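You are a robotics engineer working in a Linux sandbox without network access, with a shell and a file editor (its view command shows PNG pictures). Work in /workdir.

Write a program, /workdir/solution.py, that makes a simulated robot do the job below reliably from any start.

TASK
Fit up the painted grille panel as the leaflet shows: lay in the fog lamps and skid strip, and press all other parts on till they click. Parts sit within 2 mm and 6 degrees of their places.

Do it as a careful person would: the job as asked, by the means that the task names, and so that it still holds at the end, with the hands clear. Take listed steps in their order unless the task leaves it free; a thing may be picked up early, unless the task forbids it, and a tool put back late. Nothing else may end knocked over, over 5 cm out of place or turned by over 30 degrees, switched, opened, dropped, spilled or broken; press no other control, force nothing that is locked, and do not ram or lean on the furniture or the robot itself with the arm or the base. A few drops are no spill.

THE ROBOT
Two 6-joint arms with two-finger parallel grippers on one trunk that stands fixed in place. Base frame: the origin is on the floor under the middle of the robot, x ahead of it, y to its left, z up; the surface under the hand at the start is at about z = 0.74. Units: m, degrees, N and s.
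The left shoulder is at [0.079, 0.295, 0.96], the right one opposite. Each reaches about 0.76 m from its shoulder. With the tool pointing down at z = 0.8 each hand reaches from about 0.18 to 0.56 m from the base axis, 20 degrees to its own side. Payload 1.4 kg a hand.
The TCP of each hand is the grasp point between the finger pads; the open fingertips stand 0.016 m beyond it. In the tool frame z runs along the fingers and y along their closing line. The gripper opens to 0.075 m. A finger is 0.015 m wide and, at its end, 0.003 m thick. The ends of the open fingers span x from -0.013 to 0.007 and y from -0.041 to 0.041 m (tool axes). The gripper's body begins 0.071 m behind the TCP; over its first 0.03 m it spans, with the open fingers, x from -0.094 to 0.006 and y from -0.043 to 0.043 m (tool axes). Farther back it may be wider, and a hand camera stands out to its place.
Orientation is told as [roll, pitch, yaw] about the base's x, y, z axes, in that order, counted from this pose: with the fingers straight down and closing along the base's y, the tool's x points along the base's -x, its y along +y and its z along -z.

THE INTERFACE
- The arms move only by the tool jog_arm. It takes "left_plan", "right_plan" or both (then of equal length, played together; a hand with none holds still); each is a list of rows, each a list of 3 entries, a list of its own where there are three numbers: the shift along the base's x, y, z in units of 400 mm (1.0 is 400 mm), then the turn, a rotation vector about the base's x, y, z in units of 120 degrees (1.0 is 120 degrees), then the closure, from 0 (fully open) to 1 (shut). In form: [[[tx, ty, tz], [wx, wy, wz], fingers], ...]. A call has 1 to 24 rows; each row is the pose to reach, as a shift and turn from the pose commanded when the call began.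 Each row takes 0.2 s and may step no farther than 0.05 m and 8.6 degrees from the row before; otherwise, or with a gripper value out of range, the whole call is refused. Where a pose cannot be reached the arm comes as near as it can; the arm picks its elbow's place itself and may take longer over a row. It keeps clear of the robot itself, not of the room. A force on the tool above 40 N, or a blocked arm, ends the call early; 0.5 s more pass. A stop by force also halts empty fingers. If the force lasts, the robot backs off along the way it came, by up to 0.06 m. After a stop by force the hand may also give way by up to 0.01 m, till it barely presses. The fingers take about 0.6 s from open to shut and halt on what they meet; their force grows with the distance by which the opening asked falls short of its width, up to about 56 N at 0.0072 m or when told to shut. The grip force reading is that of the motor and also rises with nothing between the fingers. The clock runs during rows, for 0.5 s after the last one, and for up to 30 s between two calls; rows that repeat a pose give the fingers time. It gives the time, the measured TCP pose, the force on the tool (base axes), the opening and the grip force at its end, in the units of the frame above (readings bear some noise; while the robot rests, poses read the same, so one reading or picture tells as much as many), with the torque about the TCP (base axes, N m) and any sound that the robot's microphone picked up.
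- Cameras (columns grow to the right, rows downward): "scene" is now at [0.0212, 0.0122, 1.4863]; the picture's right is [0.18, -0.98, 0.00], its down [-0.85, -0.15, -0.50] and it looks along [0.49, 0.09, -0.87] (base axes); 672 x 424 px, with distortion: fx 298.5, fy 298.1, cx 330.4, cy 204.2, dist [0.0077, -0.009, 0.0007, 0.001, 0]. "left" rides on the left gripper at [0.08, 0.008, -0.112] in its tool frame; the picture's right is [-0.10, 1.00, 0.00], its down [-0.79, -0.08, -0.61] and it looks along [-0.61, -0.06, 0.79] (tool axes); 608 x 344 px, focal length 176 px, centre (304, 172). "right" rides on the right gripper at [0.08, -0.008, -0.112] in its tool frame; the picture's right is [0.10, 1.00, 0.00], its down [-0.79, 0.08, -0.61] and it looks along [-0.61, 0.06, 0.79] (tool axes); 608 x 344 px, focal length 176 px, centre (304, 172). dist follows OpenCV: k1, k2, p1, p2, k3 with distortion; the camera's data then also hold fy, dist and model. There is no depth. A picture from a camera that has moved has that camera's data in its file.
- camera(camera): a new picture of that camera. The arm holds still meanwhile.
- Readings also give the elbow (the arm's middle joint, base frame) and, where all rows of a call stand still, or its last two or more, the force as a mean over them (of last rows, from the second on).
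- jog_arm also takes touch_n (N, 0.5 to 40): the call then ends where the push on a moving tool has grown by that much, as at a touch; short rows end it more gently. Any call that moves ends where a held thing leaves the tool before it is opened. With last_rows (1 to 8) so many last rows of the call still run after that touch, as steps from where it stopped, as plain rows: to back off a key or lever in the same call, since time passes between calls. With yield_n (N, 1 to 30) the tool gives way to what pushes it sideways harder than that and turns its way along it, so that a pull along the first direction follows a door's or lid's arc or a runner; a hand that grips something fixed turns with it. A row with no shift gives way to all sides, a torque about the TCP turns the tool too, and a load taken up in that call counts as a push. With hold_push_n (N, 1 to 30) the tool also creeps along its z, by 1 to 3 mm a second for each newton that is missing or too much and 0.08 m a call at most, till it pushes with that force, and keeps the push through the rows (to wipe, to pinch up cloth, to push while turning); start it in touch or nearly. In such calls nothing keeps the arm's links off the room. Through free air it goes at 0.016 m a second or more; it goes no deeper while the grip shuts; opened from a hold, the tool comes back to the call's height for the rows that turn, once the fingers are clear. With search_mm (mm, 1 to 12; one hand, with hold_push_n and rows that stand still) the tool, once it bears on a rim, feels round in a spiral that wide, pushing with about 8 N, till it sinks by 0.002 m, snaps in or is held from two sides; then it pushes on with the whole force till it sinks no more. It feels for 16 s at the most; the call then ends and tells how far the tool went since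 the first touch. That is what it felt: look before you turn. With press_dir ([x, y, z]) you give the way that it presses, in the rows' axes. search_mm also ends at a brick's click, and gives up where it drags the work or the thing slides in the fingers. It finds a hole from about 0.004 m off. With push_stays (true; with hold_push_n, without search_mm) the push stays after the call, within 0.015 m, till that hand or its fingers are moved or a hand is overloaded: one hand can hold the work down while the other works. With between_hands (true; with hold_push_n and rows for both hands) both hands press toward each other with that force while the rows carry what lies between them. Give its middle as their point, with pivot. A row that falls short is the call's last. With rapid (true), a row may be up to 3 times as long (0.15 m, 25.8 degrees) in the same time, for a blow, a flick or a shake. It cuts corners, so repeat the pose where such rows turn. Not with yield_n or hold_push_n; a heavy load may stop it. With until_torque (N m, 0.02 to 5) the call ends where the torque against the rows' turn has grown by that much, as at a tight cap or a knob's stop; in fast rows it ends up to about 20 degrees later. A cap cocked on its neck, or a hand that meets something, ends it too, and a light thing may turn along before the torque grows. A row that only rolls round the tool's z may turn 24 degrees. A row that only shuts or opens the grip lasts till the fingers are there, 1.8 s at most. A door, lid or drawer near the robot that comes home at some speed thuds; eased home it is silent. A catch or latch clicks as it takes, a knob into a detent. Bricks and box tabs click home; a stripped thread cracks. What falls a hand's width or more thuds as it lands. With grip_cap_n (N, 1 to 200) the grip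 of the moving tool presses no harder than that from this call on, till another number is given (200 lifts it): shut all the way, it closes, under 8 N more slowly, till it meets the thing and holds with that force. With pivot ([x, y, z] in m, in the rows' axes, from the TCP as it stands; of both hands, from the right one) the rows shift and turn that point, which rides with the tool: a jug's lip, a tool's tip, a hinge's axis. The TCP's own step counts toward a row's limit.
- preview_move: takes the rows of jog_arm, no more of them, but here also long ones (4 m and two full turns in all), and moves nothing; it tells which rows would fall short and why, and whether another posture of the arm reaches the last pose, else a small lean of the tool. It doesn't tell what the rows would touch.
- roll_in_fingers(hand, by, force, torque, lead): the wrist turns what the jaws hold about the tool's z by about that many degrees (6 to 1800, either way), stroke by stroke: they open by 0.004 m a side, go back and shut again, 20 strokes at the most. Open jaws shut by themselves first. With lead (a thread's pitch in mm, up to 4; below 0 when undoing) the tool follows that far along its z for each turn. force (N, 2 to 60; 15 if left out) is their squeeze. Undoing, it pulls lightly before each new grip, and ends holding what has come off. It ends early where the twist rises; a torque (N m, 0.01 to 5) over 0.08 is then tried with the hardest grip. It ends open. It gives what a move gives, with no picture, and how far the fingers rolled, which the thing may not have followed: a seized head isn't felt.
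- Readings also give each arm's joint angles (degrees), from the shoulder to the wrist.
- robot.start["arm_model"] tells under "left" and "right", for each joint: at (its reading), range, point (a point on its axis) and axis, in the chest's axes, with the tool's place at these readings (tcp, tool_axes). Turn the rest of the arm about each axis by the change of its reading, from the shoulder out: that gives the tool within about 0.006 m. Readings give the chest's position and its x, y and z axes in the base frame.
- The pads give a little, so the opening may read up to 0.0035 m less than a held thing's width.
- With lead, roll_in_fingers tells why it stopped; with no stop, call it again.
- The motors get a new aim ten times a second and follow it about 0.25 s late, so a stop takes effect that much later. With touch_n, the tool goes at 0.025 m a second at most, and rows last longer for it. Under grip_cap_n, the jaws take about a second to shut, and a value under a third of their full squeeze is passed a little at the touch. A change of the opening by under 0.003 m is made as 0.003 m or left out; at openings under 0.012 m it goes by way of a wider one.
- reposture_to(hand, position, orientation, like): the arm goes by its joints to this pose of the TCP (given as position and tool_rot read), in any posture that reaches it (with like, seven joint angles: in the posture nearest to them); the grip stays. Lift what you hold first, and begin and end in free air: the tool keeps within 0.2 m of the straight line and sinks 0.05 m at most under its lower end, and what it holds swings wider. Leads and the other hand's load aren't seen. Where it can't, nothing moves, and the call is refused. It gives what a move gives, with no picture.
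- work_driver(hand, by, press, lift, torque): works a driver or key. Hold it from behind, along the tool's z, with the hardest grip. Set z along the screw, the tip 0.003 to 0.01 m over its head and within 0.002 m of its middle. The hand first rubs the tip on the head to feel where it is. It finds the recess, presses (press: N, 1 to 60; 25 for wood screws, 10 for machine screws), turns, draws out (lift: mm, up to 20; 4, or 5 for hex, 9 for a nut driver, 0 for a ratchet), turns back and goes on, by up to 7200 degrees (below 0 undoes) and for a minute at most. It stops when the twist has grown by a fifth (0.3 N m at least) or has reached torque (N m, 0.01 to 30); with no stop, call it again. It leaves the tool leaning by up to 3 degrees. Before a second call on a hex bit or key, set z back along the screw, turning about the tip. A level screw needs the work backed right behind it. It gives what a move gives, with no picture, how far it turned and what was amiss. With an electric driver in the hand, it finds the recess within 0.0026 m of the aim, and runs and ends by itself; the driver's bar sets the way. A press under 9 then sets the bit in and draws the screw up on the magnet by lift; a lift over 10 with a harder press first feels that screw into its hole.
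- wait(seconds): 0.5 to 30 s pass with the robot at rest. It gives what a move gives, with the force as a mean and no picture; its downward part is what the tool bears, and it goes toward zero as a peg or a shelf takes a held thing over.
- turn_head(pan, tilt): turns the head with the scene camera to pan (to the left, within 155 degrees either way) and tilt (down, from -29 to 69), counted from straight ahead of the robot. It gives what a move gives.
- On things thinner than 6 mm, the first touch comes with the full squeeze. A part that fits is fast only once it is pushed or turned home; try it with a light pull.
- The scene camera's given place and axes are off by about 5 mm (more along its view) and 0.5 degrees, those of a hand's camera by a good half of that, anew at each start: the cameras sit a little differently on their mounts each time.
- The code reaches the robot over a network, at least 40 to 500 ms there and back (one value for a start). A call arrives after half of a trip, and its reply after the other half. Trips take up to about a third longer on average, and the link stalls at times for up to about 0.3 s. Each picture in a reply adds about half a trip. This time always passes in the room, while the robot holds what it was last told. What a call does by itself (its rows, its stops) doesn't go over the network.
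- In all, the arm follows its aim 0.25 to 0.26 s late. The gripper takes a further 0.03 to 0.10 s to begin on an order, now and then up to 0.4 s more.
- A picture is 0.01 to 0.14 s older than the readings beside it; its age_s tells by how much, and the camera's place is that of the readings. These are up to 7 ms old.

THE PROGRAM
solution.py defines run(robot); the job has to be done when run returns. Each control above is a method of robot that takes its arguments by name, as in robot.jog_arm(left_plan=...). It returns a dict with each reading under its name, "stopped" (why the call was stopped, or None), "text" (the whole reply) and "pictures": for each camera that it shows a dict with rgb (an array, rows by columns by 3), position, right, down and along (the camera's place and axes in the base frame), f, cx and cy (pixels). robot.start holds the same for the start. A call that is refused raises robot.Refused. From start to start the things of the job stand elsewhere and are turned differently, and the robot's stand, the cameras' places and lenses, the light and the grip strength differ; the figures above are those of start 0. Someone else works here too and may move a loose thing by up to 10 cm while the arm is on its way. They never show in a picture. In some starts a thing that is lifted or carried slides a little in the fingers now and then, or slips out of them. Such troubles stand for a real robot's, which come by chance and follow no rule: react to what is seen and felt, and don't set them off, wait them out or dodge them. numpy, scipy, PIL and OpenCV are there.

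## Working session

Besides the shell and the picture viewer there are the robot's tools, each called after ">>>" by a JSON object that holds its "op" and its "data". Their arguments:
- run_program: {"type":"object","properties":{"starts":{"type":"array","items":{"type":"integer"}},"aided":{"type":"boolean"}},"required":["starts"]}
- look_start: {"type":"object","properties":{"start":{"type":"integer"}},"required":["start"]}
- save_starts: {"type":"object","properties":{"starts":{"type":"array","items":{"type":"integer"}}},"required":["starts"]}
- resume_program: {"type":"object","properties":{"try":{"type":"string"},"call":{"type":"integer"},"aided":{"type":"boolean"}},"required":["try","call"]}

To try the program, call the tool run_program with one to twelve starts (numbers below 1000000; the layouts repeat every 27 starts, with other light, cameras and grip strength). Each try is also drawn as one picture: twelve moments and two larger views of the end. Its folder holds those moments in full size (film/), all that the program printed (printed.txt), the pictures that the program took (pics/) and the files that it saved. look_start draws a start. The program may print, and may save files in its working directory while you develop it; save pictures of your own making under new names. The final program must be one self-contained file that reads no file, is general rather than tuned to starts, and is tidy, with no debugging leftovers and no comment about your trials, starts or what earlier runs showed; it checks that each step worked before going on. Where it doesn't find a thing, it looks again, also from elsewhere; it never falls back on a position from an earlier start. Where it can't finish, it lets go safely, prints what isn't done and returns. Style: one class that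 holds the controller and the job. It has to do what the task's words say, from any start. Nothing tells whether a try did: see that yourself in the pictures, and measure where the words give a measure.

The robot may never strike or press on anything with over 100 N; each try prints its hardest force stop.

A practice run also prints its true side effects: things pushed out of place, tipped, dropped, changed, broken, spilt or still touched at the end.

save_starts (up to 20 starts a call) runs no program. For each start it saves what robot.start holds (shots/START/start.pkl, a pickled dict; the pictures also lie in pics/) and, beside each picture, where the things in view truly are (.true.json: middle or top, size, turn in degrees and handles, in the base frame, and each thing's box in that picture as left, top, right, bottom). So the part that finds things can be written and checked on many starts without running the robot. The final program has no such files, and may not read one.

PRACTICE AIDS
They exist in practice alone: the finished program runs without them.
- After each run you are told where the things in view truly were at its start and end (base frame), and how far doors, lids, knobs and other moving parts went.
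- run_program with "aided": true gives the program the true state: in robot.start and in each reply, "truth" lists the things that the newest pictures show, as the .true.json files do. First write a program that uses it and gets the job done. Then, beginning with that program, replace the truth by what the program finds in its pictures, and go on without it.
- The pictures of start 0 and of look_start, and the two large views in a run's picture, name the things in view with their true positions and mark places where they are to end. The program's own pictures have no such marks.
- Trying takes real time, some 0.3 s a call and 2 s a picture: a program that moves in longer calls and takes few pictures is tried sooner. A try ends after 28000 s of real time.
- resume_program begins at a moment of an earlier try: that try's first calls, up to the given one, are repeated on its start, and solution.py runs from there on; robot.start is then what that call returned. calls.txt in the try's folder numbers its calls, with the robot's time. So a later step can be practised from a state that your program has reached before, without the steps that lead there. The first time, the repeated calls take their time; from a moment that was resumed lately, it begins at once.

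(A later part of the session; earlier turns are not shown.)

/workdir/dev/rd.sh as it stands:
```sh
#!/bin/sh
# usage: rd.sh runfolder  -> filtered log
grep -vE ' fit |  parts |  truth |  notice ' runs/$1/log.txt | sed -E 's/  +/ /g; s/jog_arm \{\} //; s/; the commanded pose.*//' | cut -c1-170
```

```bash
cd /workdir && cat src/b_shapes.py && cat src/z_run.py dev/build.sh dev/full.py dev/rs.sh dev/ln.sh
```

```text
# Shapes are unions of convex solids of one colour each, given in millimetres.

WOOD, BLACK, BLUE, GREY, WHITE, CHROME = range(6)
PALETTE = np.array([[200, 150, 80], [25, 25, 28], [75, 145, 190], [145, 145, 148], [225, 225, 225], [140, 140, 140.0]])


def prism(outline, low, high):
    return np.array([(x, y, z) for x, y in outline for z in (low, high)], float)


def oblong(length, width, x=0.0, y=0.0, corner=0.0):
    angles = (np.arange(4)[:, None] + np.linspace(0, 1, 4 if corner else 1)) * np.pi / 2
    centres = np.array([[1, 1], [-1, 1], [-1, -1], [1, -1]]) * [length / 2 - corner, width / 2 - corner] + [x, y]
    return (centres[:, None] + corner * np.stack([np.cos(angles), np.sin(angles)], -1)).reshape(-1, 2)


def circle(diameter, x=0.0, y=0.0):
    angles = np.arange(24) * 15 * DEG
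    return 0.5035 * diameter * np.stack([np.cos(angles), np.sin(angles)], -1) + [x, y]


def opening(outline, level=0.0):
    """A hole, as the dark patch that it makes in a face."""
    return prism(outline, level, level + 0.05), BLACK


def make_shape(traced, plain=()):
    """Face planes of all solids, and sample points along the edges of those that are traced in pictures."""
    planes, samples, corners = [], [], []
    for index, (points, colour) in enumerate([*traced, *plain]):
        hull = ConvexHull(np.asarray(points) * MM)
        planes.append(np.unique(hull.equations.round(7), axis=0))
        corners.append(hull.points[hull.vertices])
        for face, side in np.argwhere(hull.neighbors > np.arange(len(hull.neighbors))[:, None]):
            normals = hull.equations[[face, hull.neighbors[face, side]], :3]
            first, last = hull.points[np.delete(hull.simplices[face], side)]
            if index < len(traced) and normals[0] @ normals[1] < 0.9999 and norm(last - first) > 0.3 * MM:
                count = int(np.ceil(norm(last - first) / (3 * MM)))
                step = (last - first) / count
                samples += [[*(first + (k + 0.5) * step), *step, *normals.ravel(), colour] for k in range(count)]
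    samples, points = np.reshape(samples, (-1, 13)), np.vstack(corners)
    centre = (points.min(0) + points.max(0)) / 2
    return SimpleNamespace(planes=np.vstack(planes), starts=np.cumsum([0] + [len(p) for p in planes[:-1]]),
                           colours=np.array([colour for _, colour in [*traced, *plain]]), solids=corners,
                           corners=points, centre=centre, radius=norm(points - centre).max(),
                           points=samples[:, :3], steps=samples[:, 3:6], faces=samples[:, 6:12].reshape(-1, 2, 3),
                           paint=samples[:, 12].astype(int))


def make_finger(sections, side):
    """Each section: z, back x, front x, inner y and outer y, counted from the gripping face."""
    rings = [[(back, side * inner, z), (front, side * inner, z), (front, side * outer, z), (back, side * (inner + 1), z)]
             for z, back, front, inner, outer in sections]
    pieces = [(a + b, BLACK) for a, b in zip(rings, rings[1:])]
    return make_shape(pieces[:-1], pieces[-1:])


FINGER_SECTIONS = [(16.9, -5, 5.9, 0.15, 2.7), (5, -15.9, 6.3, 0.15, 4.5), (-10.8, -29.9, 6.5, 1, 7.2),
                   (-46.3, -58.9, 6.3, 2.6, 22.3), (-66, -72, 6.3, 3, 30)]
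FINGERS = {side: make_finger(FINGER_SECTIONS, side) for side in (1, -1)}
PALM = make_shape([], [(prism(oblong(104, 104, -42), -170, -62), BLACK)])

PANEL_OUTLINE = [(-206, -105), (206, -105), (240, -20), (240, 97), (232, 105), (-232, 105), (-240, 97), (-240, -20)]
PANEL_HOLES = [[(-83.9, -21.85), (83.9, -21.85), (137.3, 93.3), (-137.3, 93.3)], oblong(300.8, 24.8, 0, -82),
               circle(48.4, -186, 6), circle(48.4, 186, 6), oblong(62.2, 10, -188, 72), oblong(62.2, 10, 188, 72),
               circle(17.3, -124, -30), circle(17.3, 124, -30), oblong(36.3, 16.4, -60, -44),
               oblong(20.2, 16.4, 0, -44), circle(22.4, 60, -44)]
PANEL = make_shape([opening(hole) for hole in PANEL_HOLES],
                   [(prism(PANEL_OUTLINE, -34, 0), BLUE)] + [(prism(oblong(length, width, x, 110), -34, top), GREY)
                    for x in (-175, 175) for length, width, top in ((50, 20, -22), (32, 20, 3), (10, 10, 9))])


def round_solid(*levels):
    """A turned body from (diameter, height) pairs."""
    return np.array([(x, y, z) for diameter, z in levels for x, y in circle(diameter)])


def make_ring():
    points = round_solid((57, 0), (57, 17.5), (43, 17.5), (43, 14), (48.5, 0)).reshape(5, -1, 3)
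    return make_shape([(points[:, [k - 1, k]].reshape(-1, 3), BLACK) for k in range(points.shape[1])])


def make_slat(length):
    return make_shape([(np.vstack([prism(oblong(length, 11), 12, 12.5), prism(oblong(length - 3, 8), 13, 14)]), CHROME)],
                      [(prism(oblong(length - 0.1, 10.9), 0, 12), WOOD)])


def make_plug(stub, sunk, head, height):
    """A painted cap on a stub. Its wall mirrors what is round it."""
    return make_shape([(prism(circle(stub), 0, sunk), BLACK), (round_solid((head - 1, height - 1.8), (head - 4, height)), BLUE)],
                      [(prism(circle(head - 1.1), sunk, height - 1.8), WOOD)])


def make_kind(name, shape, seats, width, sunk, stub, length=0, clips=(0,), tilt=0, lean=0):
    """A kind of part. Its origin is the middle of its underside, and x runs along it.

    seats: the places of its origin on the panel; width: across the jaws; sunk: how much of it the fingers must
    leave free; stub: how far it goes in; length: none for round parts; clips: where along x it is pressed;
    tilt: how it lies on the table; lean: how far it may lean about x as it goes in.
    """
    return SimpleNamespace(name=name, shape=shape, seats=[shift(*np.multiply(seat, MM)) for seat in seats],
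                           width=width * MM, sunk=sunk * MM, stub=stub * MM, length=length * MM,
                           clips=np.multiply(clips, MM), tilt=tilt * DEG, height=shape.corners[:, 2].max(),
                           leans=turn("x", np.arange(-lean, lean + 1, 4) * DEG),
                           turns=turn("z", np.arange(0, 360, 180 if length else 15) * DEG))


RIVET_PLACES = (-120, -40, 40, 120)
SLATS = [make_kind(name + " chrome slat", make_slat(162 + 26 * k), [(0, 28 * k - 6, -2)], 12, 4, 7, 162 + 26 * k,
                   clips=(-30, 0, 30), lean=28)
         for k, name in enumerate(["shortest", "short", "long", "longest"])]
FOG_LAMP = make_kind("fog lamp", make_shape(
    [(prism(circle(48), 0, 27), BLACK)], [(prism(circle(42), 27, 27.5), CHROME), (round_solid((31, 28), (24, 36)), WHITE)]),
    [(-186, 6, -16), (186, 6, -16)], 48, 16, 16, clips=())
LAMP_RING = make_kind("lamp ring", make_ring(), [(-186, 6, 0), (186, 6, 0)], 57, 3, 12)
RUNNING_LAMP = make_kind("running lamp", make_shape(
    [(prism(oblong(61, 9), 0, 8), BLACK), (prism(oblong(72, 16, corner=4), 7.5, 16), BLACK),
     (prism(oblong(68, 12, corner=3), 16, 19), WHITE)]), [(-188, 72, -8), (188, 72, -8)], 16, 8, 8, 72)
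SENSOR = make_kind("parking sensor", make_plug(16.4, 12, 21.6, 21), [(-124, -30, -12), (124, -30, -12)], 22, 12, 12)
TOWING_COVER = make_kind("towing eye cover", make_plug(21.4, 8, 30.6, 17), [(60, -44, -8)], 31, 8, 8)
FRONT_CAMERA = make_kind("front camera", make_shape(
    [(prism(oblong(19.6, 15.4), 0, 11), BLACK), (prism(oblong(26, 22, corner=2), 11, 21.2), GREY)],
    [(round_solid((13, 21), (13, 24), (4, 27)), CHROME)]), [(0, -44, -11)], 22, 11, 11, 26, tilt=90)
RADAR_COVER = make_kind("radar cover", make_shape(
    [(prism(oblong(35.4, 15.4), 0, 8), BLACK),
     (np.vstack([prism(oblong(45.6, 23.4, corner=3), 8.5, 15), prism(oblong(40, 18), 8, 17)]), BLACK)]),
    [(-60, -44, -8)], 24, 8, 8, 46)
SKID_STRIP = make_kind("skid strip", make_shape(
    [(prism(oblong(300, 24), 0, 12), GREY)] + [opening(circle(7.5, x), 12) for x in RIVET_PLACES]),
    [(0, -82, -3)], 24, 3, 3, 300, clips=())
RIVET = make_kind("push rivet", make_shape(
    [(round_solid((4.6, 0), (6.3, 1), (6.3, 20)), BLACK), (round_solid((15.7, 19.3), (15.7, 25.3), (12.5, 27), (7, 28)), BLACK)]),
    [(x, -82, -10.5) for x in RIVET_PLACES], 16, 19, 19.5, tilt=75)
LEAFLET = [*SLATS[::-1], FOG_LAMP, LAMP_RING, RUNNING_LAMP, SENSOR, TOWING_COVER, FRONT_CAMERA, RADAR_COVER,
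           SKID_STRIP, RIVET]
BLOCK = make_kind("block", make_shape([opening(circle(7.5, x, y), 22) for x in (-22, 22) for y in (-22, 22)],
                                      [(prism(oblong(90, 90), 0, 22), WOOD)]), [], 90, 0, 0, 90)


def run(robot):
    try:
        GrilleFitter(robot).run()
    except RuntimeError:
        print("Not done: the hands couldn't be taken clear.")
#!/bin/sh
# usage: build.sh [experiment.py]  (no argument: the final program)
cd /workdir; if [ -n "$1" ]; then cat src/[a-y]_*.py dev/hooks.py "$@" > solution.py; else cat src/[a-z]_*.py > solution.py; fi; python3 -m py_compile solution.py && wc -l solution.py
CAP=2400
def body(j): j.run(); j.take_picture('scene')
#!/bin/sh
# usage: rs.sh runfolder -> only troubles, with the plan they belong to
/workdir/dev/rd.sh $1 | sed -E 's/Trouble: //; s/stopped in row [0-9]+ \((left|right) hand\): //; s/the (left|right) arm was held up //; s/\(the readings.*//' | awk '/PLAN/{p=$0; sub(/^ *[0-9]+ [0-9.]+ PLAN /,"",p); sub(/ true-ref.*/,"",p)} /picked|inserted| press |LOOKROUND|SURVEY| sight /{s=$3" "$4} /PLAN/{s="plan"} /#[0-9]+ at /{s="at "$3} /PRINT/{sub(/PRINT /,""); print $0" <"s"> "p; p=""} /LOOKROUND|END|Error|pop|thud/{print}' | cut -c1-210
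#!/bin/sh
# usage: ln.sh run from to (call numbers)
/workdir/dev/rd.sh $1 | awk -v a=$2 -v b=$3 '$1>=a && $1<=b' | sed -E 's/^ *([0-9]+) [0-9.]+ /\1 /; s/\[ /[/g; s/ \]/]/g; s/true-ref/T/'
```

```bash
cd /workdir && for s in 1 2 3 5 6 9 10 11 12 18 20 22; do echo "== $s"; dev/rs.sh 018_start$s | cut -c1-260 | head -30; done
```

```text
== 1
ValueError: not enough values to unpack (expected at least 1, got 0)
 71 164.3 END fitted 1 clicks 1 fails 0 real 127 cpu 11
== 2
 620 1150.7 the radar cover doesn't go in. <at #158> radar right cost 2 at [ 355.5 -531. ] [ 0 -16 2] -> [ 0 -16 5] w46 seat #139
 881 1635.6 END fitted 20 clicks 17 fails 1 real 1282 cpu 77
== 3
 107 216.7 the long chrome slat didn't click. <press s3> s3 left cost 22 at [378. -45.] [ 0 -36 -85] -> [ 0 -36 -84] w12 seat #22
 118 235.3 the long chrome slat didn't click. <press s3> 
 622 1139.5 the fingers missed the parking sensor. <sight #143> sens left cost 488 at [696. 1.5] [-41 0 81] -> [-41 0 56] w27 STOP [379.2 108.3] #140
 629 1164.5 the parking sensor is out of reach. <sight #143> 
 633 1177.4 the parking sensor is out of reach. <sight #143> 
 637 1190.5 the parking sensor is out of reach. <sight #143> 
 641 1204.1 the parking sensor is out of reach. <sight #143> 
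 648 1230.9 the parking sensor is out of reach. <sight #143> 
 650 1238.2 Not done: parking sensor, towing eye cover, front camera, radar cover, skid strip, push rivet, push rivet, push rivet, push rivet <sight #143> 
 653 1246.0 END fitted 11 clicks 9 fails 8 real 1006 cpu 98
== 5
 690 1289.5 the radar cover doesn't go in. <at #168> radar right cost 7 at [ 397.5 -256.5] [ 0 -28 33] -> [ 0 -28 1] w46 seat #149
 961 1779.1 END fitted 20 clicks 17 fails 1 real 1360 cpu 84
== 6
 843 1976.5 END fitted 20 clicks 17 fails 0 real 1437 cpu 80
== 9
 62 130.0 neither hand can get there. <inserted s4> s4 right cost 67 at [387. 139.5] [ 0 -28 87] -> [-27 -25 102] w12 seat #14
 64 133.6 neither hand can get there. <inserted s4> 
 66 137.4 neither hand can get there. <inserted s4> 
 68 141.2 neither hand can get there. <inserted s4> 
 70 144.9 neither hand can get there. <inserted s4> 
 72 148.3 neither hand can get there. <inserted s4> 
 74 151.9 Not done: longest chrome slat, long chrome slat, short chrome slat, shortest chrome slat, fog lamp, fog lamp, lamp ring, lamp ring, running lamp, running  <inserted s4> 
 77 160.1 END fitted 1 clicks 0 fails 6 real 121 cpu 8
== 10
 340 698.9 the fingers missed the running lamp. <sight #83> run left cost 14 at [565.5 441. ] [ 0 20 -95] -> [ 0 20 85] w16 seat #81
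ValueError: not enough values to unpack (expected at least 1, got 0)
 760 1505.4 END fitted 18 clicks 15 fails 1 real 1149 cpu 66
== 11
ValueError: not enough values to unpack (expected at least 1, got 0)
 146 295.5 END fitted 3 clicks 3 fails 0 real 239 cpu 16
== 12
 37 92.2 LOOKROUND longest chrome slat
 137 296.1 the long chrome slat didn't click. <press s3> s3 left cost 21 at [297. 118.5] [ 0 -4 -78] -> [ 0 -4 -85] w12 seat #29 
 152 321.8 the long chrome slat didn't click. <press s3> 
 207 415.7 the long chrome slat didn't click. <press s3> s3 left cost 54 at [298.5 114. ] [ 0 -20 -79] -> [ 0 -20 -85] w12 seat #40 
 222 441.2 the long chrome slat didn't click. <press s3> 
 276 528.9 the long chrome slat didn't click. <press s3> s3 left cost 54 at [298.5 114. ] [ 0 -20 -79] -> [ 0 -20 -85] w12 seat #51 
 291 553.3 the long chrome slat didn't click. <press s3> 
 307 584.4 Not done: long chrome slat, short chrome slat, shortest chrome slat, fog lamp, fog lamp, lamp ring, lamp ring, running lamp, running lamp, parking sensor <at #61> 
 310 592.4 END fitted 1 clicks 1 fails 6 real 492 cpu 33
== 18
 37 101.8 LOOKROUND longest chrome slat
ValueError: not enough values to unpack (expected at least 1, got 0)
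 40 116.7 END fitted 0 clicks 0 fails 0 real 83 cpu 11
== 20
 395 773.8 the running lamp doesn't go in. <at #112> run left cost 30 at [421.5 369. ] [ 0 -24 19] -> [ 0 -24 -7] w72 seat #93
 646 1255.1 the radar cover doesn't go in. <at #176> radar right cost 7 at [ 489. -399.] [ 0 -24 70] -> [ 0 -24 83] w24 seat #157
 702 1353.9 the radar cover doesn't go in. <at #197> radar right cost 7 at [ 489. -400.5] [ 0 -28 -20] -> [ 0 -28 -7] w46 seat #178
 814 1621.2 LOOKROUND skid strip
 824 1652.3 (out of reach). <LOOKROUND skid> strip right cost 99 at [ 621. -193.5] [ 2 18 -103] -> [ 2 18 79] w24 STOP [285.8 -61.3] #213
 827 1657.8 (out of reach). <LOOKROUND skid> 
 834 1675.2 LOOKROUND skid strip
ValueError: not enough values to unpack (expected at least 1, got 0)
 837 1687.6 END fitted 15 clicks 13 fails 5 real 1286 cpu 77
== 22
 59 143.5 (the held thing left the tool <inserted s4> s4 right cost 50 at [364.5 27. ] [ 0 -28 89] -> [-18 -27 100] w12 seat #14
 75 176.3 the longest chrome slat didn't click. <press s4> 
 88 202.0 the longest chrome slat didn't click. <press s4> 
 108 245.1 LOOKROUND longest chrome slat
 121 299.5 LOOKROUND longest chrome slat
 152 409.9 no longest chrome slat is in sight. <LOOKROUND longest> 
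 158 423.2 LOOKROUND longest chrome slat
 175 489.7 LOOKROUND longest chrome slat
 200 571.4 no longest chrome slat is in sight. <LOOKROUND longest> 
 206 585.8 LOOKROUND longest chrome slat
 213 612.5 LOOKROUND longest chrome slat
 244 714.3 no longest chrome slat is in sight. <LOOKROUND longest> 
 251 734.4 LOOKROUND longest chrome slat
ValueError: not enough values to unpack (expected at least 1, got 0)
 254 748.3 END fitted 0 clicks 0 fails 6 real 547 cpu 101
```

```bash
cd /workdir && cat src/a_core.py && cat dev/hooks.py
```

```text
"""Fits up the grille panel: finds each part, takes it, sets it in its place and presses it home."""
import re
from copy import deepcopy
from types import SimpleNamespace

import cv2
import numpy as np
from scipy.optimize import linear_sum_assignment
from scipy.spatial import ConvexHull
from scipy.spatial.transform import Rotation

MM = 0.001
DEG = np.pi / 180
TABLE_Z = 0.74
PANEL_Z = 0.774


# Poses are 4 x 4 matrices; most helpers also take stacks of them.

def shift(x=0.0, y=0.0, z=0.0):
    offset = np.stack(np.broadcast_arrays(x, y, z), -1)
    pose = np.tile(np.eye(4), offset.shape[:-1] + (1, 1))
    pose[..., :3, 3] = offset
    return pose


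def turn(axis, angle):
    i, j = {"x": (1, 2), "y": (2, 0), "z": (0, 1)}[axis]
    pose = np.tile(np.eye(4), np.shape(angle) + (1, 1))
    pose[..., i, i] = pose[..., j, j] = np.cos(angle)
    pose[..., j, i] = np.sin(angle)
    pose[..., i, j] = -np.sin(angle)
    return pose


def to_pose(vector):
    """Pose from a shift and a rotation vector."""
    vector = np.asarray(vector, float)
    pose = shift(vector[..., 0], vector[..., 1], vector[..., 2])
    pose[..., :3, :3] = Rotation.from_rotvec(vector[..., 3:]).as_matrix()
    return pose


def to_vector(pose):
    return np.concatenate([pose[..., :3, 3], Rotation.from_matrix(pose[..., :3, :3]).as_rotvec()], -1)


def inverse(pose):
    return np.linalg.inv(pose)


def apply(pose, points):
    points = np.asarray(points, float)
    if points.ndim == 1:
        return pose[..., :3, :3] @ points + pose[..., :3, 3]
    return points @ np.swapaxes(pose[..., :3, :3], -1, -2) + pose[..., None, :3, 3]


def norm(vectors):
    return np.linalg.norm(vectors, axis=-1)


def difference(pose, origin):
    """The shift and the rotation vector that lead from one pose to another."""
    return np.concatenate([(pose - origin)[..., :3, 3], to_vector(pose @ inverse(origin))[..., 3:]], -1)


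# The arm. Joints: azimuth, shoulder, elbow, wrist pitch, wrist swing, roll.

SHOULDER = {"left": shift(0.06, 0.3, 0.96), "right": shift(0.06, -0.3, 0.96)}
FINGERS_DOWN = turn("y", np.pi)
WRIST_TO_TOOL = shift(-0.044, 0, -0.1663) @ FINGERS_DOWN
SHOULDER_OFFSET, UPPER_ARM, FOREARM, FOREARM_BEND, WRIST_LINK = 0.02, 0.264, 0.25224, 13.76 * DEG, 0.074
JOINT_LOW = np.array([-140, -60, 27, -86, -80, -117]) * DEG
JOINT_HIGH = np.array([140, 115, 165, 86, 80, 117]) * DEG
FRICTION = np.array([0.17, 0.33, 0.26, 0.15, 0.19, 0.16]) * DEG
STIFFNESS = np.array([80, 80, 80, 10, 10, 10])


def forward(joints):
    """Tool pose in the shoulder's frame."""
    azimuth, shoulder, elbow, pitch, swing, roll = np.moveaxis(joints, -1, 0)
    return (turn("z", azimuth) @ shift(x=SHOULDER_OFFSET) @ turn("y", shoulder) @ shift(z=UPPER_ARM)
            @ turn("y", elbow - FOREARM_BEND) @ shift(z=FOREARM) @ turn("y", pitch + FOREARM_BEND - np.pi)
            @ shift(z=-WRIST_LINK) @ turn("x", swing) @ turn("z", roll) @ WRIST_TO_TOOL)


def backward(pose):
    """Joint angles for a tool pose in the shoulder's frame; the elbow is straight if it is too far."""
    wrist = pose @ inverse(WRIST_TO_TOOL)
    azimuth = np.arctan2(wrist[..., 1, 3], wrist[..., 0, 3])
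    wrist = turn("z", -azimuth) @ wrist
    lean = np.arctan2(wrist[..., 0, 2], wrist[..., 2, 2])
    swing = -np.arcsin(np.clip(wrist[..., 1, 2], -1, 1))
    roll = np.arctan2(wrist[..., 1, 0], wrist[..., 1, 1])
    out = wrist[..., 0, 3] + WRIST_LINK * np.sin(lean) - SHOULDER_OFFSET
    up = wrist[..., 2, 3] + WRIST_LINK * np.cos(lean)
    bend = np.arccos(np.clip((out**2 + up**2 - UPPER_ARM**2 - FOREARM**2) / (2 * UPPER_ARM * FOREARM), -1, 1))
    shoulder = np.arctan2(out, up) - np.arctan2(FOREARM * np.sin(bend), UPPER_ARM + FOREARM * np.cos(bend))
    elbow = bend + FOREARM_BEND
    return np.stack([azimuth, shoulder, elbow, lean + np.pi - shoulder - elbow, swing, roll], -1)


def yielding(joints):
    """How far each joint gives for a newton that pushes the fingertips up."""
    heights = apply(forward(joints[..., None, :] + 1e-5 * np.eye(7, 6)), [0, 0, 0.015])[..., 2]
    return (heights[..., :6] - heights[..., 6:]) / 1e-5 / STIFFNESS


# What is estimated for each arm: how it differs from its readings, and the pose of the part it deals with.

OFFSETS, BASE, MOUNT, GIVE, LOCAL, PART = (slice(6 * k, 6 * k + 6) for k in range(6))
LOCAL_SIGMA = np.array([0.09, 0.07, 0.09, 0.17, 0.15, 0.2]) * DEG
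GIVE_MEAN = np.array([0.13, 0.045, 0.045, 0.4, 0.17, 0.09]) * DEG
STATE_SIGMA = np.concatenate([np.array([1, 2, 2, 3.5, 1.5, 3.5]) * DEG, [16 * MM, 9 * MM, 9 * MM], [0.7 * DEG] * 3,
                              [2 * MM, 2.5 * MM, 3.5 * MM], [0.35 * DEG] * 3, 0.6 * GIVE_MEAN, LOCAL_SIGMA, [MM] * 6])


def true_joints(arm, states, joints):
    """Joint angles for their readings, with offsets, sag under gravity and play in the gears."""
    _, shoulder, elbow, pitch, _, _ = np.moveaxis(joints, -1, 0)
    upper, fore = UPPER_ARM * np.sin(shoulder), FOREARM * np.sin(shoulder + elbow - FOREARM_BEND)
    hand = apply(forward(joints * [0, 1, 1, 1, 1, 1]), [-0.025, 0, -0.09])
    at_wrist = 6.2 * WRIST_LINK * np.sin(shoulder + elbow + pitch) + 6.9 * (hand[..., 0] - SHOULDER_OFFSET - upper - fore)
    at_elbow = at_wrist + 20.3 * fore
    loads = np.stack(np.broadcast_arrays(arm.play, at_elbow + 32.6 * upper, at_elbow, at_wrist,
                                         -np.tanh(hand[..., 1] / 0.007), 0), -1)
    actual = joints + states[..., OFFSETS] + states[..., LOCAL] + states[..., GIVE] * loads
    actual[..., 3] += states[..., GIVE][..., 5] * np.tanh(at_wrist / 0.1)
    return actual


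def true_tool(arm, states, joints):
    return SHOULDER[arm.name] @ to_pose(states[..., BASE]) @ forward(true_joints(arm, states, joints))


def joints_for(arm, poses):
    """The joint readings at which the tool truly has these poses in the room."""
    joints = wanted = backward(inverse(SHOULDER[arm.name] @ to_pose(arm.belief.mean[BASE])) @ poses)
    for _ in range(2):
        joints = joints + wanted - true_joints(arm, arm.belief.mean, joints)
    return joints


def new_belief(sigma):
    return SimpleNamespace(mean=np.zeros(len(sigma)), cov=np.diag(np.square(sigma)))


def loosen(belief, block, sigma, keep=0.0):
    """Keeps only a share of what is known about a block of the state and adds new doubt."""
    belief.mean[block] *= keep
    belief.cov[block] *= keep
    belief.cov[:, block] *= keep
    belief.cov[block, block] += np.diag(np.square(sigma))


def root_of(belief):
    return np.linalg.cholesky(belief.cov + 1e-14 * np.eye(len(belief.mean)))


def adjust(belief, misfit, sigma, start=None, outlier=np.inf, shared=0.0):
    """The belief after learning that misfit(state) is zero, within sigma and an error shared by all entries."""
    root, size = root_of(belief), len(belief.mean)
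    place = np.append(np.zeros(size) if start is None else np.linalg.solve(root, start - belief.mean), 0)
    for _ in range(3):
        state = belief.mean + root @ place[:size]
        values = misfit(np.vstack([state, state + 1e-3 * root.T]))
        slopes = np.vstack([(values[1:] - values[0]) / 1e-3, np.full(values.shape[1], shared)])
        errors = values[0] + shared * place[size]
        weighted = slopes / np.square(sigma) / (1 + (errors / outlier) ** 2) ** 2
        information = weighted @ slopes.T + np.eye(size + 1)
        place -= np.linalg.solve(information, weighted @ errors + place)
    return SimpleNamespace(mean=belief.mean + root @ place[:size], surprise=norm(place),
                           cov=root @ inverse(information)[:size, :size] @ root.T)


def nudged(pose, about, vector):
    """A pose after a small shift and a turn about a point."""
    return shift(*about) @ to_pose(vector) @ shift(*-about) @ pose


# ---- dev hooks ----
import pickle as _pk, time as _time, re as _re, traceback as _tb
np.set_printoptions(precision=1,suppress=True,linewidth=220)
_LOG=open('log.txt','w'); _REC=[]; _S=SimpleNamespace(n=0,clock=0,pic=None,fits=[],truth={},calls=0,t0=_time.time())
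U=np.array([MM,MM,MM,DEG,DEG,DEG]); KINDS={k.name:k for k in LEAFLET}
def log(*a): print('%4d %6.1f'%(_S.calls,_S.clock),*a,file=_LOG,flush=True)
def rpy(T): return Rotation.from_matrix((T@FINGERS_DOWN)[:3,:3]).as_euler('xyz',degrees=True).round().astype(int)
def _things(r):
    t=r.get('truth') or []
    return t['things'] if isinstance(t,dict) else t
class Tap:
    def __init__(s,r): s.r=r; s.start=r.start; _S.truth=_things(r.start)
    def __getattr__(s,name):
        f=getattr(s.r,name)
        if name=='Refused': return f
        def g(**kw):
            if _time.time()-_S.t0>CAP: raise TimeoutError('cap')
            r=f(**kw); _S.calls+=1; _S.clock=r.get('clock',_S.clock); _S.last=r
            if name=='camera':
                _S.n+=1; _S.truth=_things(r); d=r['pictures'][kw['camera']]
                cv2.imwrite('i%03d.jpg'%_S.n,np.asarray(d['rgb'])[...,::-1],[cv2.IMWRITE_JPEG_QUALITY,97,cv2.IMWRITE_JPEG_SAMPLING_FACTOR,cv2.IMWRITE_JPEG_SAMPLING_FACTOR_444])
                _REC.append(dict(what='pic',n=_S.n,cam=kw['camera'],data={k:v for k,v in d.items() if k!='rgb'},truth=_S.truth,call=_S.calls))
            else:
                extra=[l for l in r['text'].split('\n') if l.strip() and 'joints allow' not in l and not _re.match(r'(left_|right_|chest|head|clock|truth|stops so far)',l)]
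                opts={k:v for k,v in kw.items() if 'plan' not in k and k!='press_dir'}; h='left' if 'left_plan' in kw else 'right'
                if extra or r.get('stopped'): log('   ',name,opts,'F',r.get(h+'_wrist_force'),'w',r.get(h+'_gripper_width'),r.get('stopped') or '',' | '.join(extra)[:400])
            return r
        return g
_trace=trace
def _name(shape):
    return next((k.name for k in LEAFLET+[BLOCK] if k.shape is shape),'panel' if shape is PANEL else 'palm' if shape is PALM else 'f1' if shape is FINGERS[1] else 'f-1' if shape is FINGERS[-1] else '?')
def trace(picture,belief,place,bodies,others):
    f=_trace(picture,belief,place,bodies,others)
    _REC.append(dict(what='fit',n=_S.n,name=_name(bodies[0][0]),T0=place(belief.mean),T=place(f.mean),bodies=[(_name(s),p) for s,p in bodies],others=[(_name(s),p) for s,p in others],share=f.share,length=f.length,surprise=f.surprise))
    log('      #%d fit %s share %.2f len %d surprise %.1f'%(_S.n,_REC[-1]['name'],f.share,f.length,f.surprise))
    return f
def dump(): _pk.dump(_REC,open('rec.pkl','wb'))
def truth_parts(T):
    return [SimpleNamespace(kind=KINDS[t['name']],tilt=KINDS[t['name']].tilt,fitted=False,pose=lying(KINDS[t['name']],*t['centre'][:2],t['yaw']*DEG,KINDS[t['name']].tilt)) for t in T if t['name'] in KINDS]
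def true_part(j,kind,c):
    L=[t for t in _S.truth if t['name']==kind.name]
    return min(L,key=lambda t:norm(t['centre']-c)) if L else None
def true_of(j,part,pose):
    c=apply(pose,part.kind.shape.centre); t=true_part(j,part.kind,c)
    if t is None or norm(t['centre']-c)>.15: return ''
    return 'true-ref %s yaw %d tilt %d'%((t['centre']-c)*1e3,t['yaw'],t['tilt'])
SHORT={k.name:n for k,n in zip(LEAFLET,['s4','s3','s2','s1','fog','ring','run','sens','tow','cam','radar','strip','rivet'])}
def brief(parts): return ' '.join('%s%s(%.2f,%.2f)%s%.1f'%(SHORT[p.kind.name],'/%d'%round(p.tilt/DEG) if p.tilt!=p.kind.tilt else '',*middle(p)[:2],'w' if p.whole else 'p',p.worth) for p in parts)
def ang(T): return 'L%.0f/%.0f'%(np.arccos(min(-T[2,2],1))/DEG,np.arcsin(T[2,1])/DEG)
def wrap(j,name,before=None,after=None):
    f=getattr(j,name)
    def g(*a,**k):
        if before: before(*a,**k)
        r=f(*a,**k)
        if after: after(r,*a,**k)
        return r
    setattr(j,name,g)
_print=print
def print(*a,**k):
    if 'file' in k: _print(*a,**k)
    else: log('PRINT',*a)
def instrument(j):
    S=_S; S.plan=None
    def state(): return dict(panel=j.panel,parts=[(p.kind.name,p.pose,f,p.tilt) for f,L in ((True,j.fitted),(False,j.loose)) for p in L])
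    def sv(r):
        cnt={SHORT[k.name]:len(of_kind(j.loose+j.fitted,k))-len(k.seats) for k in LEAFLET}
        log('SURVEY #%d'%S.n,{k:v for k,v in cnt.items() if v},'extra',len(j.sightings)-len(j.loose),'block',len(j.blocks)); log('  parts',brief(j.loose))
        log('  truth',' '.join('%s(%.3f,%.3f,%.3f)t%d'%(SHORT.get(t['name']),*t['centre'],t['tilt']) for t in S.truth))
    wrap(j,'survey',after=sv)
    def nt(v,pic,hiding=()):
        log('  notice #%d'%S.n,brief([p for p in j.loose if p.eye is v.eye]),'| extra',brief([m[0] for m in others_than(j.sightings,j.loose) if m[0].eye is v.eye]))
        _REC.append(dict(what='notice',n=S.n,pose=pic.pose,hiding=[(_name(s),p) for s,p in hiding],**state()))
    wrap(j,'notice',after=nt)
    def pl(p,*a):
        S.plan=p; log('PLAN',SHORT[p.part.kind.name],p.arm.name,'cost %.0f'%p.cost,'at',p.part.pose[:2,3]*1e3,rpy(p.part.pose@p.approach),'->',rpy(p.end@p.grip),'w%.0f'%(p.width/MM),'seat' if p.seat is not None else 'STOP %s'%(p.end[:2,3]*1e3),'#%d'%S.n,true_of(j,p.part,p.part.pose))
    wrap(j,'single_out',after=pl)
    wrap(j,'sight',after=lambda r,arm,p:arm.held or log('  sight #%d'%S.n,to_vector(shift(*-PAD)@inverse(j.tool(arm))@p.pose@S.plan.approach@shift(*PAD))/U,true_of(j,p,p.pose)))
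    wrap(j,'pick',after=lambda r,p:log(' picked #%d gap %.1f'%(S.n,p.arm.gap/MM),'grip',to_vector(shift(*-PAD)@j.in_hand(p.arm)@p.grip@shift(*PAD))/U,true_of(j,p.part,p.arm.taken_from)))
    wrap(j,'check_grip',after=lambda r,arm,*a:log('  #%d at'%S.n,to_vector(inverse(S.plan.end)@j.part_pose(arm))/U,'Fz %.0f'%arm.force[2],true_of(j,arm.held,S.plan.end)))
    _jog=j.jog; S.F=[]
    def jg(arm,*a): _jog(arm,*a); S.F.append(round(float(norm(arm.force))))
    j.jog=jg
    wrap(j,'press',before=lambda arm:S.F.clear(),after=lambda r,arm:log('  press',SHORT[j.fitted[-1].kind.name],arm.name,ang(j.tool(arm)),S.F,'NOCLICK' if j.click_due() else 'ok'))
    wrap(j,'insert',after=lambda r,p:(log(' inserted',SHORT[p.part.kind.name]),dump()))
    wrap(j,'touch_down',after=lambda r,arm,t:setattr(S,'tz',(lowest(j.tool(arm),fingertips(arm.gap))-TABLE_Z)/MM))
    wrap(j,'feel_table',after=lambda r,arm,t:log('  felt %.1f'%S.tz,r))
    wrap(j,'take_back',after=lambda r,p:log('TAKEBACK gap %.1f'%(p.arm.gap/MM)))
    wrap(j,'look_for',before=lambda k:log('LOOKROUND',k.name))
def run(robot):
    j=GrilleFitter(Tap(robot)); instrument(j)
    try: body(j)
    except TimeoutError: log('CAP')
    except Exception: log(_tb.format_exc()); _print(_tb.format_exc()[-500:])
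    log('END fitted %d clicks %d fails %d real %.0f cpu %.0f'%(len(j.fitted),j.clicks,len(j.failures),_time.time()-_S.t0,_time.process_time())); dump()
```

```bash
cd /workdir && dev/ln.sh 018_start9 30 66 | cut -c1-200; echo; dev/ln.sh 018_start22 30 110 | cut -c1-200
```

```text
36 PLAN s4 right cost 67 at [387. 139.5] [0 -28 87] -> [-27 -25 102] w12 seat #14 T [-2. -0.5 0.] yaw 87 tilt 0
40 sight #15 [6.8 -0.5 15.8 0. -0.2 0.2] T [-2. -0.5 0.] yaw 87 tilt 0
42 felt 1.2 True
43 sight #16 [-2.9 0.8 -4.9 -0.2 0. -0.] T [-2. -0.5 0.] yaw 87 tilt 0
50 picked #17 gap 10.9 grip [-0.5 0. -0. 0. 0. 0.] T [0.2 -0.1 -0.1] yaw 87 tilt 0
53 #18 at [-3.8 -5. 18.2 0.6 0.5 0.] Fz 0 T [-2.8 -4. 18.4] yaw 89 tilt 24
55 #19 at [-2.3 -4.2 9.3 -0. 0.2 -0.] Fz 0 T [0.2 -3. 10.4] yaw 89 tilt 24
57 #20 at [-0.8 -3. 5.1 -0.1 -0. -0.5] Fz 5 T [1.2 -1. 5.4] yaw 89 tilt 24
59 #21 at [3.8 -0.7 2.1 -0.1 -0.3 0.] Fz 5 T [0.2 3. 2.4] yaw 89 tilt 24
60 inserted s4
62 PRINT Trouble: neither hand can get there.
64 PRINT Trouble: neither hand can get there.
66 PRINT Trouble: neither hand can get there.

35 PLAN s4 right cost 50 at [364.5 27.] [0 -28 89] -> [-18 -27 100] w12 seat #14 T [3.5 -4. 0.] yaw -92 tilt 0
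38 sight #15 [6.2 -0.8 17.6 0.6 -0.1 0.1] T [4.4 -5.6 0.] yaw -92 tilt 0
40 felt 1.4 True
41 sight #16 [-2.3 0.4 -5.5 -0.2 0.1 0.] T [3.7 -5.6 0.] yaw -92 tilt 0
47 picked #17 gap 10.9 grip [-1.2 -0.2 0.3 0.2 -0.4 0.2] T [3.6 -6.3 0.2] yaw -92 tilt 0
50 #18 at [3.2 5.9 23. 1. 0.2 0.9] Fz -0 T [-9.9 -5. 22.8] yaw -88 tilt 16
52 #19 at [0.2 0.3 11.4 0.4 0.1 0.3] Fz 0 T [-0.9 -9. 13.8] yaw -88 tilt 17
54 #20 at [0.2 11.4 -3.1 1.9 -0.3 0.5] Fz 3 T [-6.9 -9. -4.2] yaw -88 tilt 14
55 inserted s4
59 F [0.5, 0.6, 0.2] w 0.0 stopped in row 8 (right hand): the held thing left the tool
59 PRINT Trouble: the right arm was held up (stopped in row 8 (right hand): the held thing left the tool
74 press s4 right L36/0 [8, 17, 20, 4] NOCLICK
75 PRINT Trouble: the longest chrome slat didn't click.
87 press s4 right L37/-0 [11, 18, 21, 2] NOCLICK
88 PRINT Trouble: the longest chrome slat didn't click.
102 TAKEBACK gap 0.0
108 SURVEY #24 {'s4': -1, 'run': -1} extra 0 block 1
108 LOOKROUND longest chrome slat
```

```bash
cd /workdir && cat dev/pics.py | head -30; python3 dev/pics.py 018_start22:17,18,19,20,21,22 && head -3 runs/018_start22/log.txt | cut -c1-200; grep -n "fit panel" runs/018_start22/log.txt | head -24
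```

```text
import sys,cv2,numpy as np,os
# usage: pics.py run:n[,n] ...
ims=[]; C=int(os.environ.get('C',2)); Z=float(os.environ.get('Z',1))
for a in sys.argv[1:]:
    r,ns=a.split(':')
    for n in map(int,ns.split(',')):
        im=cv2.imread('/workdir/runs/%s/i%03d.jpg'%(r,n))
        if os.environ.get('B'): x0,y0,x1,y1=map(int,os.environ['B'].split(',')); im=im[y0:y1,x0:x1]
        im=cv2.resize(im,None,fx=Z,fy=Z,interpolation=cv2.INTER_CUBIC if Z>1 else cv2.INTER_AREA); cv2.putText(im,'%s #%d'%(r[9:],n),(3,14),0,.5,(0,255,255),1,cv2.LINE_AA); ims.append(im)
h,w=max(i.shape[0] for i in ims),max(i.shape[1] for i in ims)
ims=[cv2.copyMakeBorder(i,0,h-i.shape[0],0,w-i.shape[1],0) for i in ims]; ims+=[0*ims[0]]*(-len(ims)%C)
os.system('rm -f /workdir/v/a.png'); cv2.imwrite('/workdir/v/a.png',np.vstack([np.hstack(ims[i:i+C]) for i in range(0,len(ims),C)]))
   4   11.2       #1 fit panel share 1.00 len 295 surprise 1.7
   4   11.2   notice #1 fog(0.73,0.23)w1.3 ring(0.75,0.12)w1.3 ring(0.70,0.37)w1.4 rivet(0.66,-0.46)w1.2 sens(0.61,-0.42)w1.3 fog(0.62,0.27)w1.2 cam(0.54,-0.42)w0.9 strip(0.67,-0.55)w1.1 rivet(0.52,-0
   4   11.2 SURVEY #1 {} extra 0 block 1
1:   4   11.2       #1 fit panel share 1.00 len 295 surprise 1.7
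8:  11   31.7       #4 fit panel share 1.00 len 262 surprise 1.7
9:  13   37.1       #5 fit panel share 1.00 len 485 surprise 1.4
10:  15   41.9       #6 fit panel share 0.98 len 391 surprise 1.6
11:  17   47.5       #7 fit panel share 1.00 len 346 surprise 0.8
14:  26   72.3       #10 fit panel share 1.00 len 319 surprise 1.5
15:  28   78.0       #11 fit panel share 1.00 len 389 surprise 2.0
16:  30   82.6       #12 fit panel share 0.99 len 486 surprise 1.3
17:  32   88.2       #13 fit panel share 1.00 len 304 surprise 1.2
18:  35   97.2       #14 fit panel share 0.00 len 0 surprise 0.0
19:  35   97.2       #14 fit panel share 0.00 len 0 surprise 0.0
22:  38  105.8       #15 fit panel share 0.97 len 250 surprise 1.2
26:  41  109.9       #16 fit panel share 0.95 len 217 surprise 2.1
29:  46  116.7       #17 fit panel share 0.94 len 231 surprise 1.4
32:  50  127.1       #18 fit panel share 0.95 len 316 surprise 8.0
34:  52  129.3       #19 fit panel share 0.92 len 302 surprise 4.8
36:  54  132.6       #20 fit panel share 0.94 len 303 surprise 4.0
41:  64  154.9       #21 fit panel share 0.98 len 227 surprise 3.3
44:  78  181.5       #22 fit panel share 0.97 len 235 surprise 2.7
47:  91  209.1       #23 fit panel share 0.92 len 291 surprise 4.0
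54: 111  257.2       #25 fit panel share 0.00 len 0 surprise 0.0
55: 111  257.2       #25 fit panel share 0.00 len 0 surprise 0.0
57: 113  264.5       #26 fit panel share 1.00 len 52 surprise 4.9
58: 113  264.5       #26 fit panel share 1.00 len 53 surprise 1.9
```

View /workdir/v/a.png

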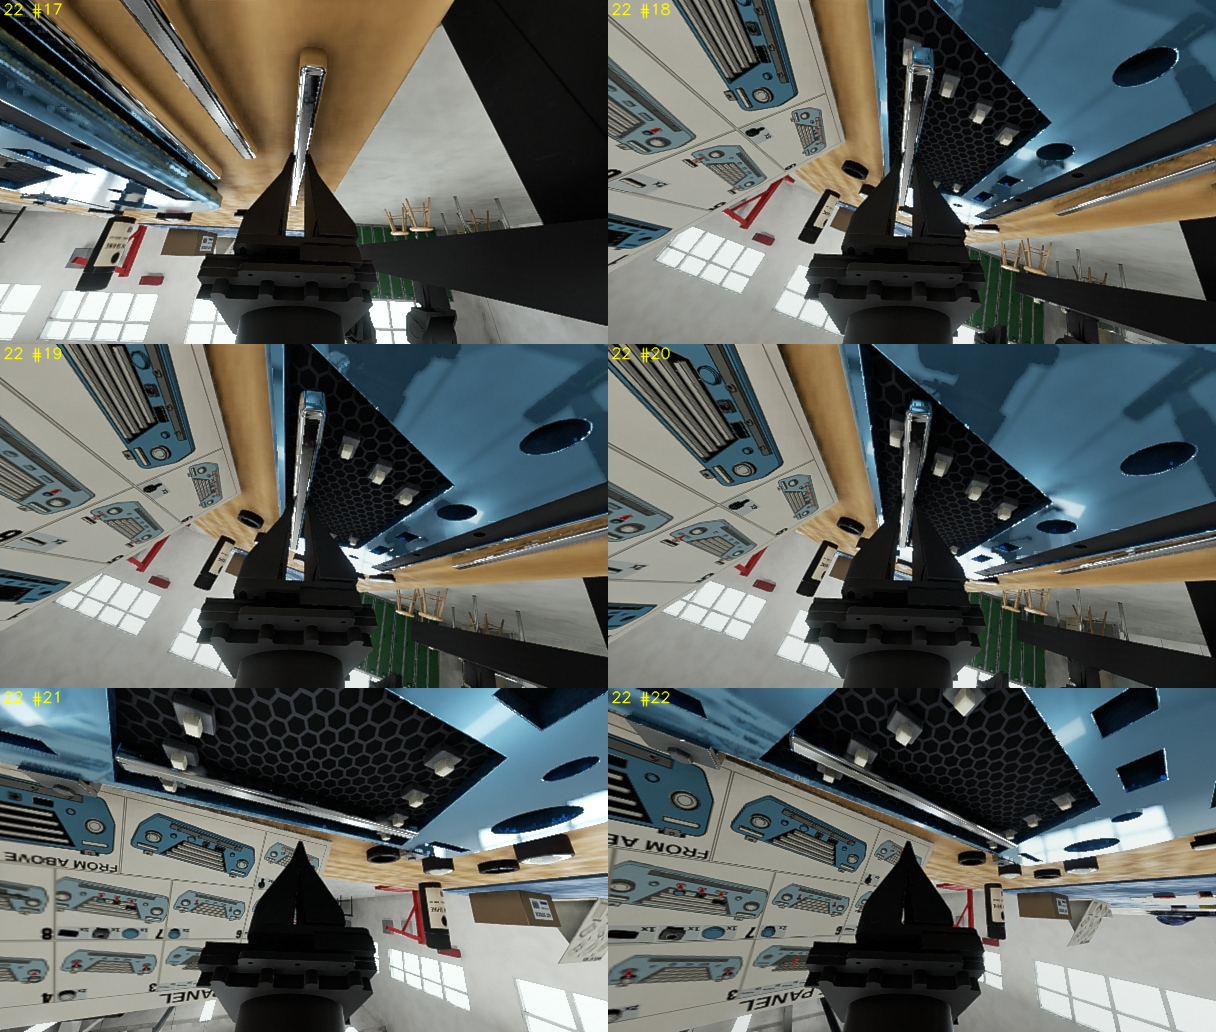

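```bash
cd /workdir && cat dev/presses.py; grep -h "press s[1-4]" runs/01[5678]_start*/log.txt | awk '{print $4,$NF}' | sort | uniq -c; grep "press s[1-4].*NOCLICK" runs/01[578]_start*/log.txt | cut -c1-140
```

```text
exec(open('/workdir/dev/dettest.py').read())
import re
LONG={v:k for k,v in SHORT.items()}
rows=[]
for d in sorted(glob.glob('/workdir/runs/%s_*'%sys.argv[1])):
    R=Rec(d.split('/')[-1]); st=int(d.split('start')[1]); r=start(st%27); n=0
    P=[e for e in R.R if e['what']=='notice'][0]['panel']
    for l in open(d+'/log.txt'):
        m=re.search(r'#(\d+) fit',l)
        if m: n=int(m[1])
        m=re.search(r' press (\w+) (\w+) (\S+) \[(.*)\] (\w+)',l)
        if m and re.match(sys.argv[2],m[1]):
            f=[f for f in R.fits if f['n']==n][0]; h=m[2]; mount=inverse(toolread(r,h))@read_picture(r['pictures'][h]).pose
            tip=apply(inverse(P)@inverse(f['T'])@inverse(mount),[0,0,FINGER_LENGTH]); k=KINDS[LONG[m[1]]]
            e=min((tip-s[:3,3] for s in k.seats),key=norm)
            rows.append((abs(e[0]),'%d %s %s u%.0f F%s%s'%(st,m[1],m[3].split('/')[0],e[0]*1e3,m[4].split(', ')[-2],'' if m[5]=='ok' else ' NO')))
print(' | '.join(t for _,t in sorted(rows)))
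     14 s1 ok
      6 s2 NOCLICK
     16 s2 ok
      8 s3 NOCLICK
     18 s3 ok
      6 s4 NOCLICK
     20 s4 ok
runs/017_start14/log.txt:  72  167.0   press s4 left L12/-0 [11, 18, 24, 27, 29, 32, 5] NOCLICK
runs/017_start14/log.txt:  87  195.8   press s4 left L20/0 [11, 17, 22, 26, 29, 34, 6] NOCLICK
runs/017_start14/log.txt: 101  221.1   press s4 left L24/-0 [11, 19, 22, 27, 31, 5] NOCLICK
runs/017_start14/log.txt: 116  249.7   press s4 left L24/-0 [11, 18, 23, 26, 29, 32, 5] NOCLICK
runs/017_start23/log.txt: 149  292.3   press s2 right L20/0 [12, 19, 23, 26, 30, 34, 5] NOCLICK
runs/017_start23/log.txt: 163  318.6   press s2 right L12/-0 [11, 19, 23, 26, 30, 32, 6] NOCLICK
runs/017_start23/log.txt: 179  348.0   press s2 right L20/1 [9, 18, 22, 25, 29, 31, 5] NOCLICK
runs/017_start23/log.txt: 193  373.6   press s2 right L8/0 [11, 18, 22, 27, 28, 32, 3] NOCLICK
runs/017_start23/log.txt: 210  410.5   press s2 left L12/-1 [12, 19, 23, 28, 30, 34, 7] NOCLICK
runs/017_start23/log.txt: 225  439.1   press s2 left L24/-0 [12, 19, 24, 26, 29, 34, 4] NOCLICK
runs/018_start12/log.txt: 136  294.6   press s3 left L0/0 [14, 21, 23, 28, 30, 2] NOCLICK
runs/018_start12/log.txt: 151  320.2   press s3 left L0/-0 [11, 18, 25, 27, 30, 35, 2] NOCLICK
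runs/018_start12/log.txt: 206  414.1   press s3 left L0/-0 [12, 19, 24, 28, 31, 5] NOCLICK
runs/018_start12/log.txt: 221  439.6   press s3 left L1/1 [11, 18, 24, 28, 29, 32, 3] NOCLICK
runs/018_start12/log.txt: 275  527.3   press s3 left L0/0 [9, 19, 24, 27, 31, 1] NOCLICK
runs/018_start12/log.txt: 290  551.7   press s3 left L0/0 [11, 18, 22, 26, 30, 33, 1] NOCLICK
runs/018_start22/log.txt:  74  174.7   press s4 right L36/0 [8, 17, 20, 4] NOCLICK
runs/018_start22/log.txt:  87  200.2   press s4 right L37/-0 [11, 18, 21, 2] NOCLICK
runs/018_start3/log.txt: 106  215.3   press s3 left L29/0 [11, 17, 23, 25, 29, 1] NOCLICK
runs/018_start3/log.txt: 117  233.8   press s3 left L30/-0 [10, 17, 23, 25, 6] NOCLICK
```

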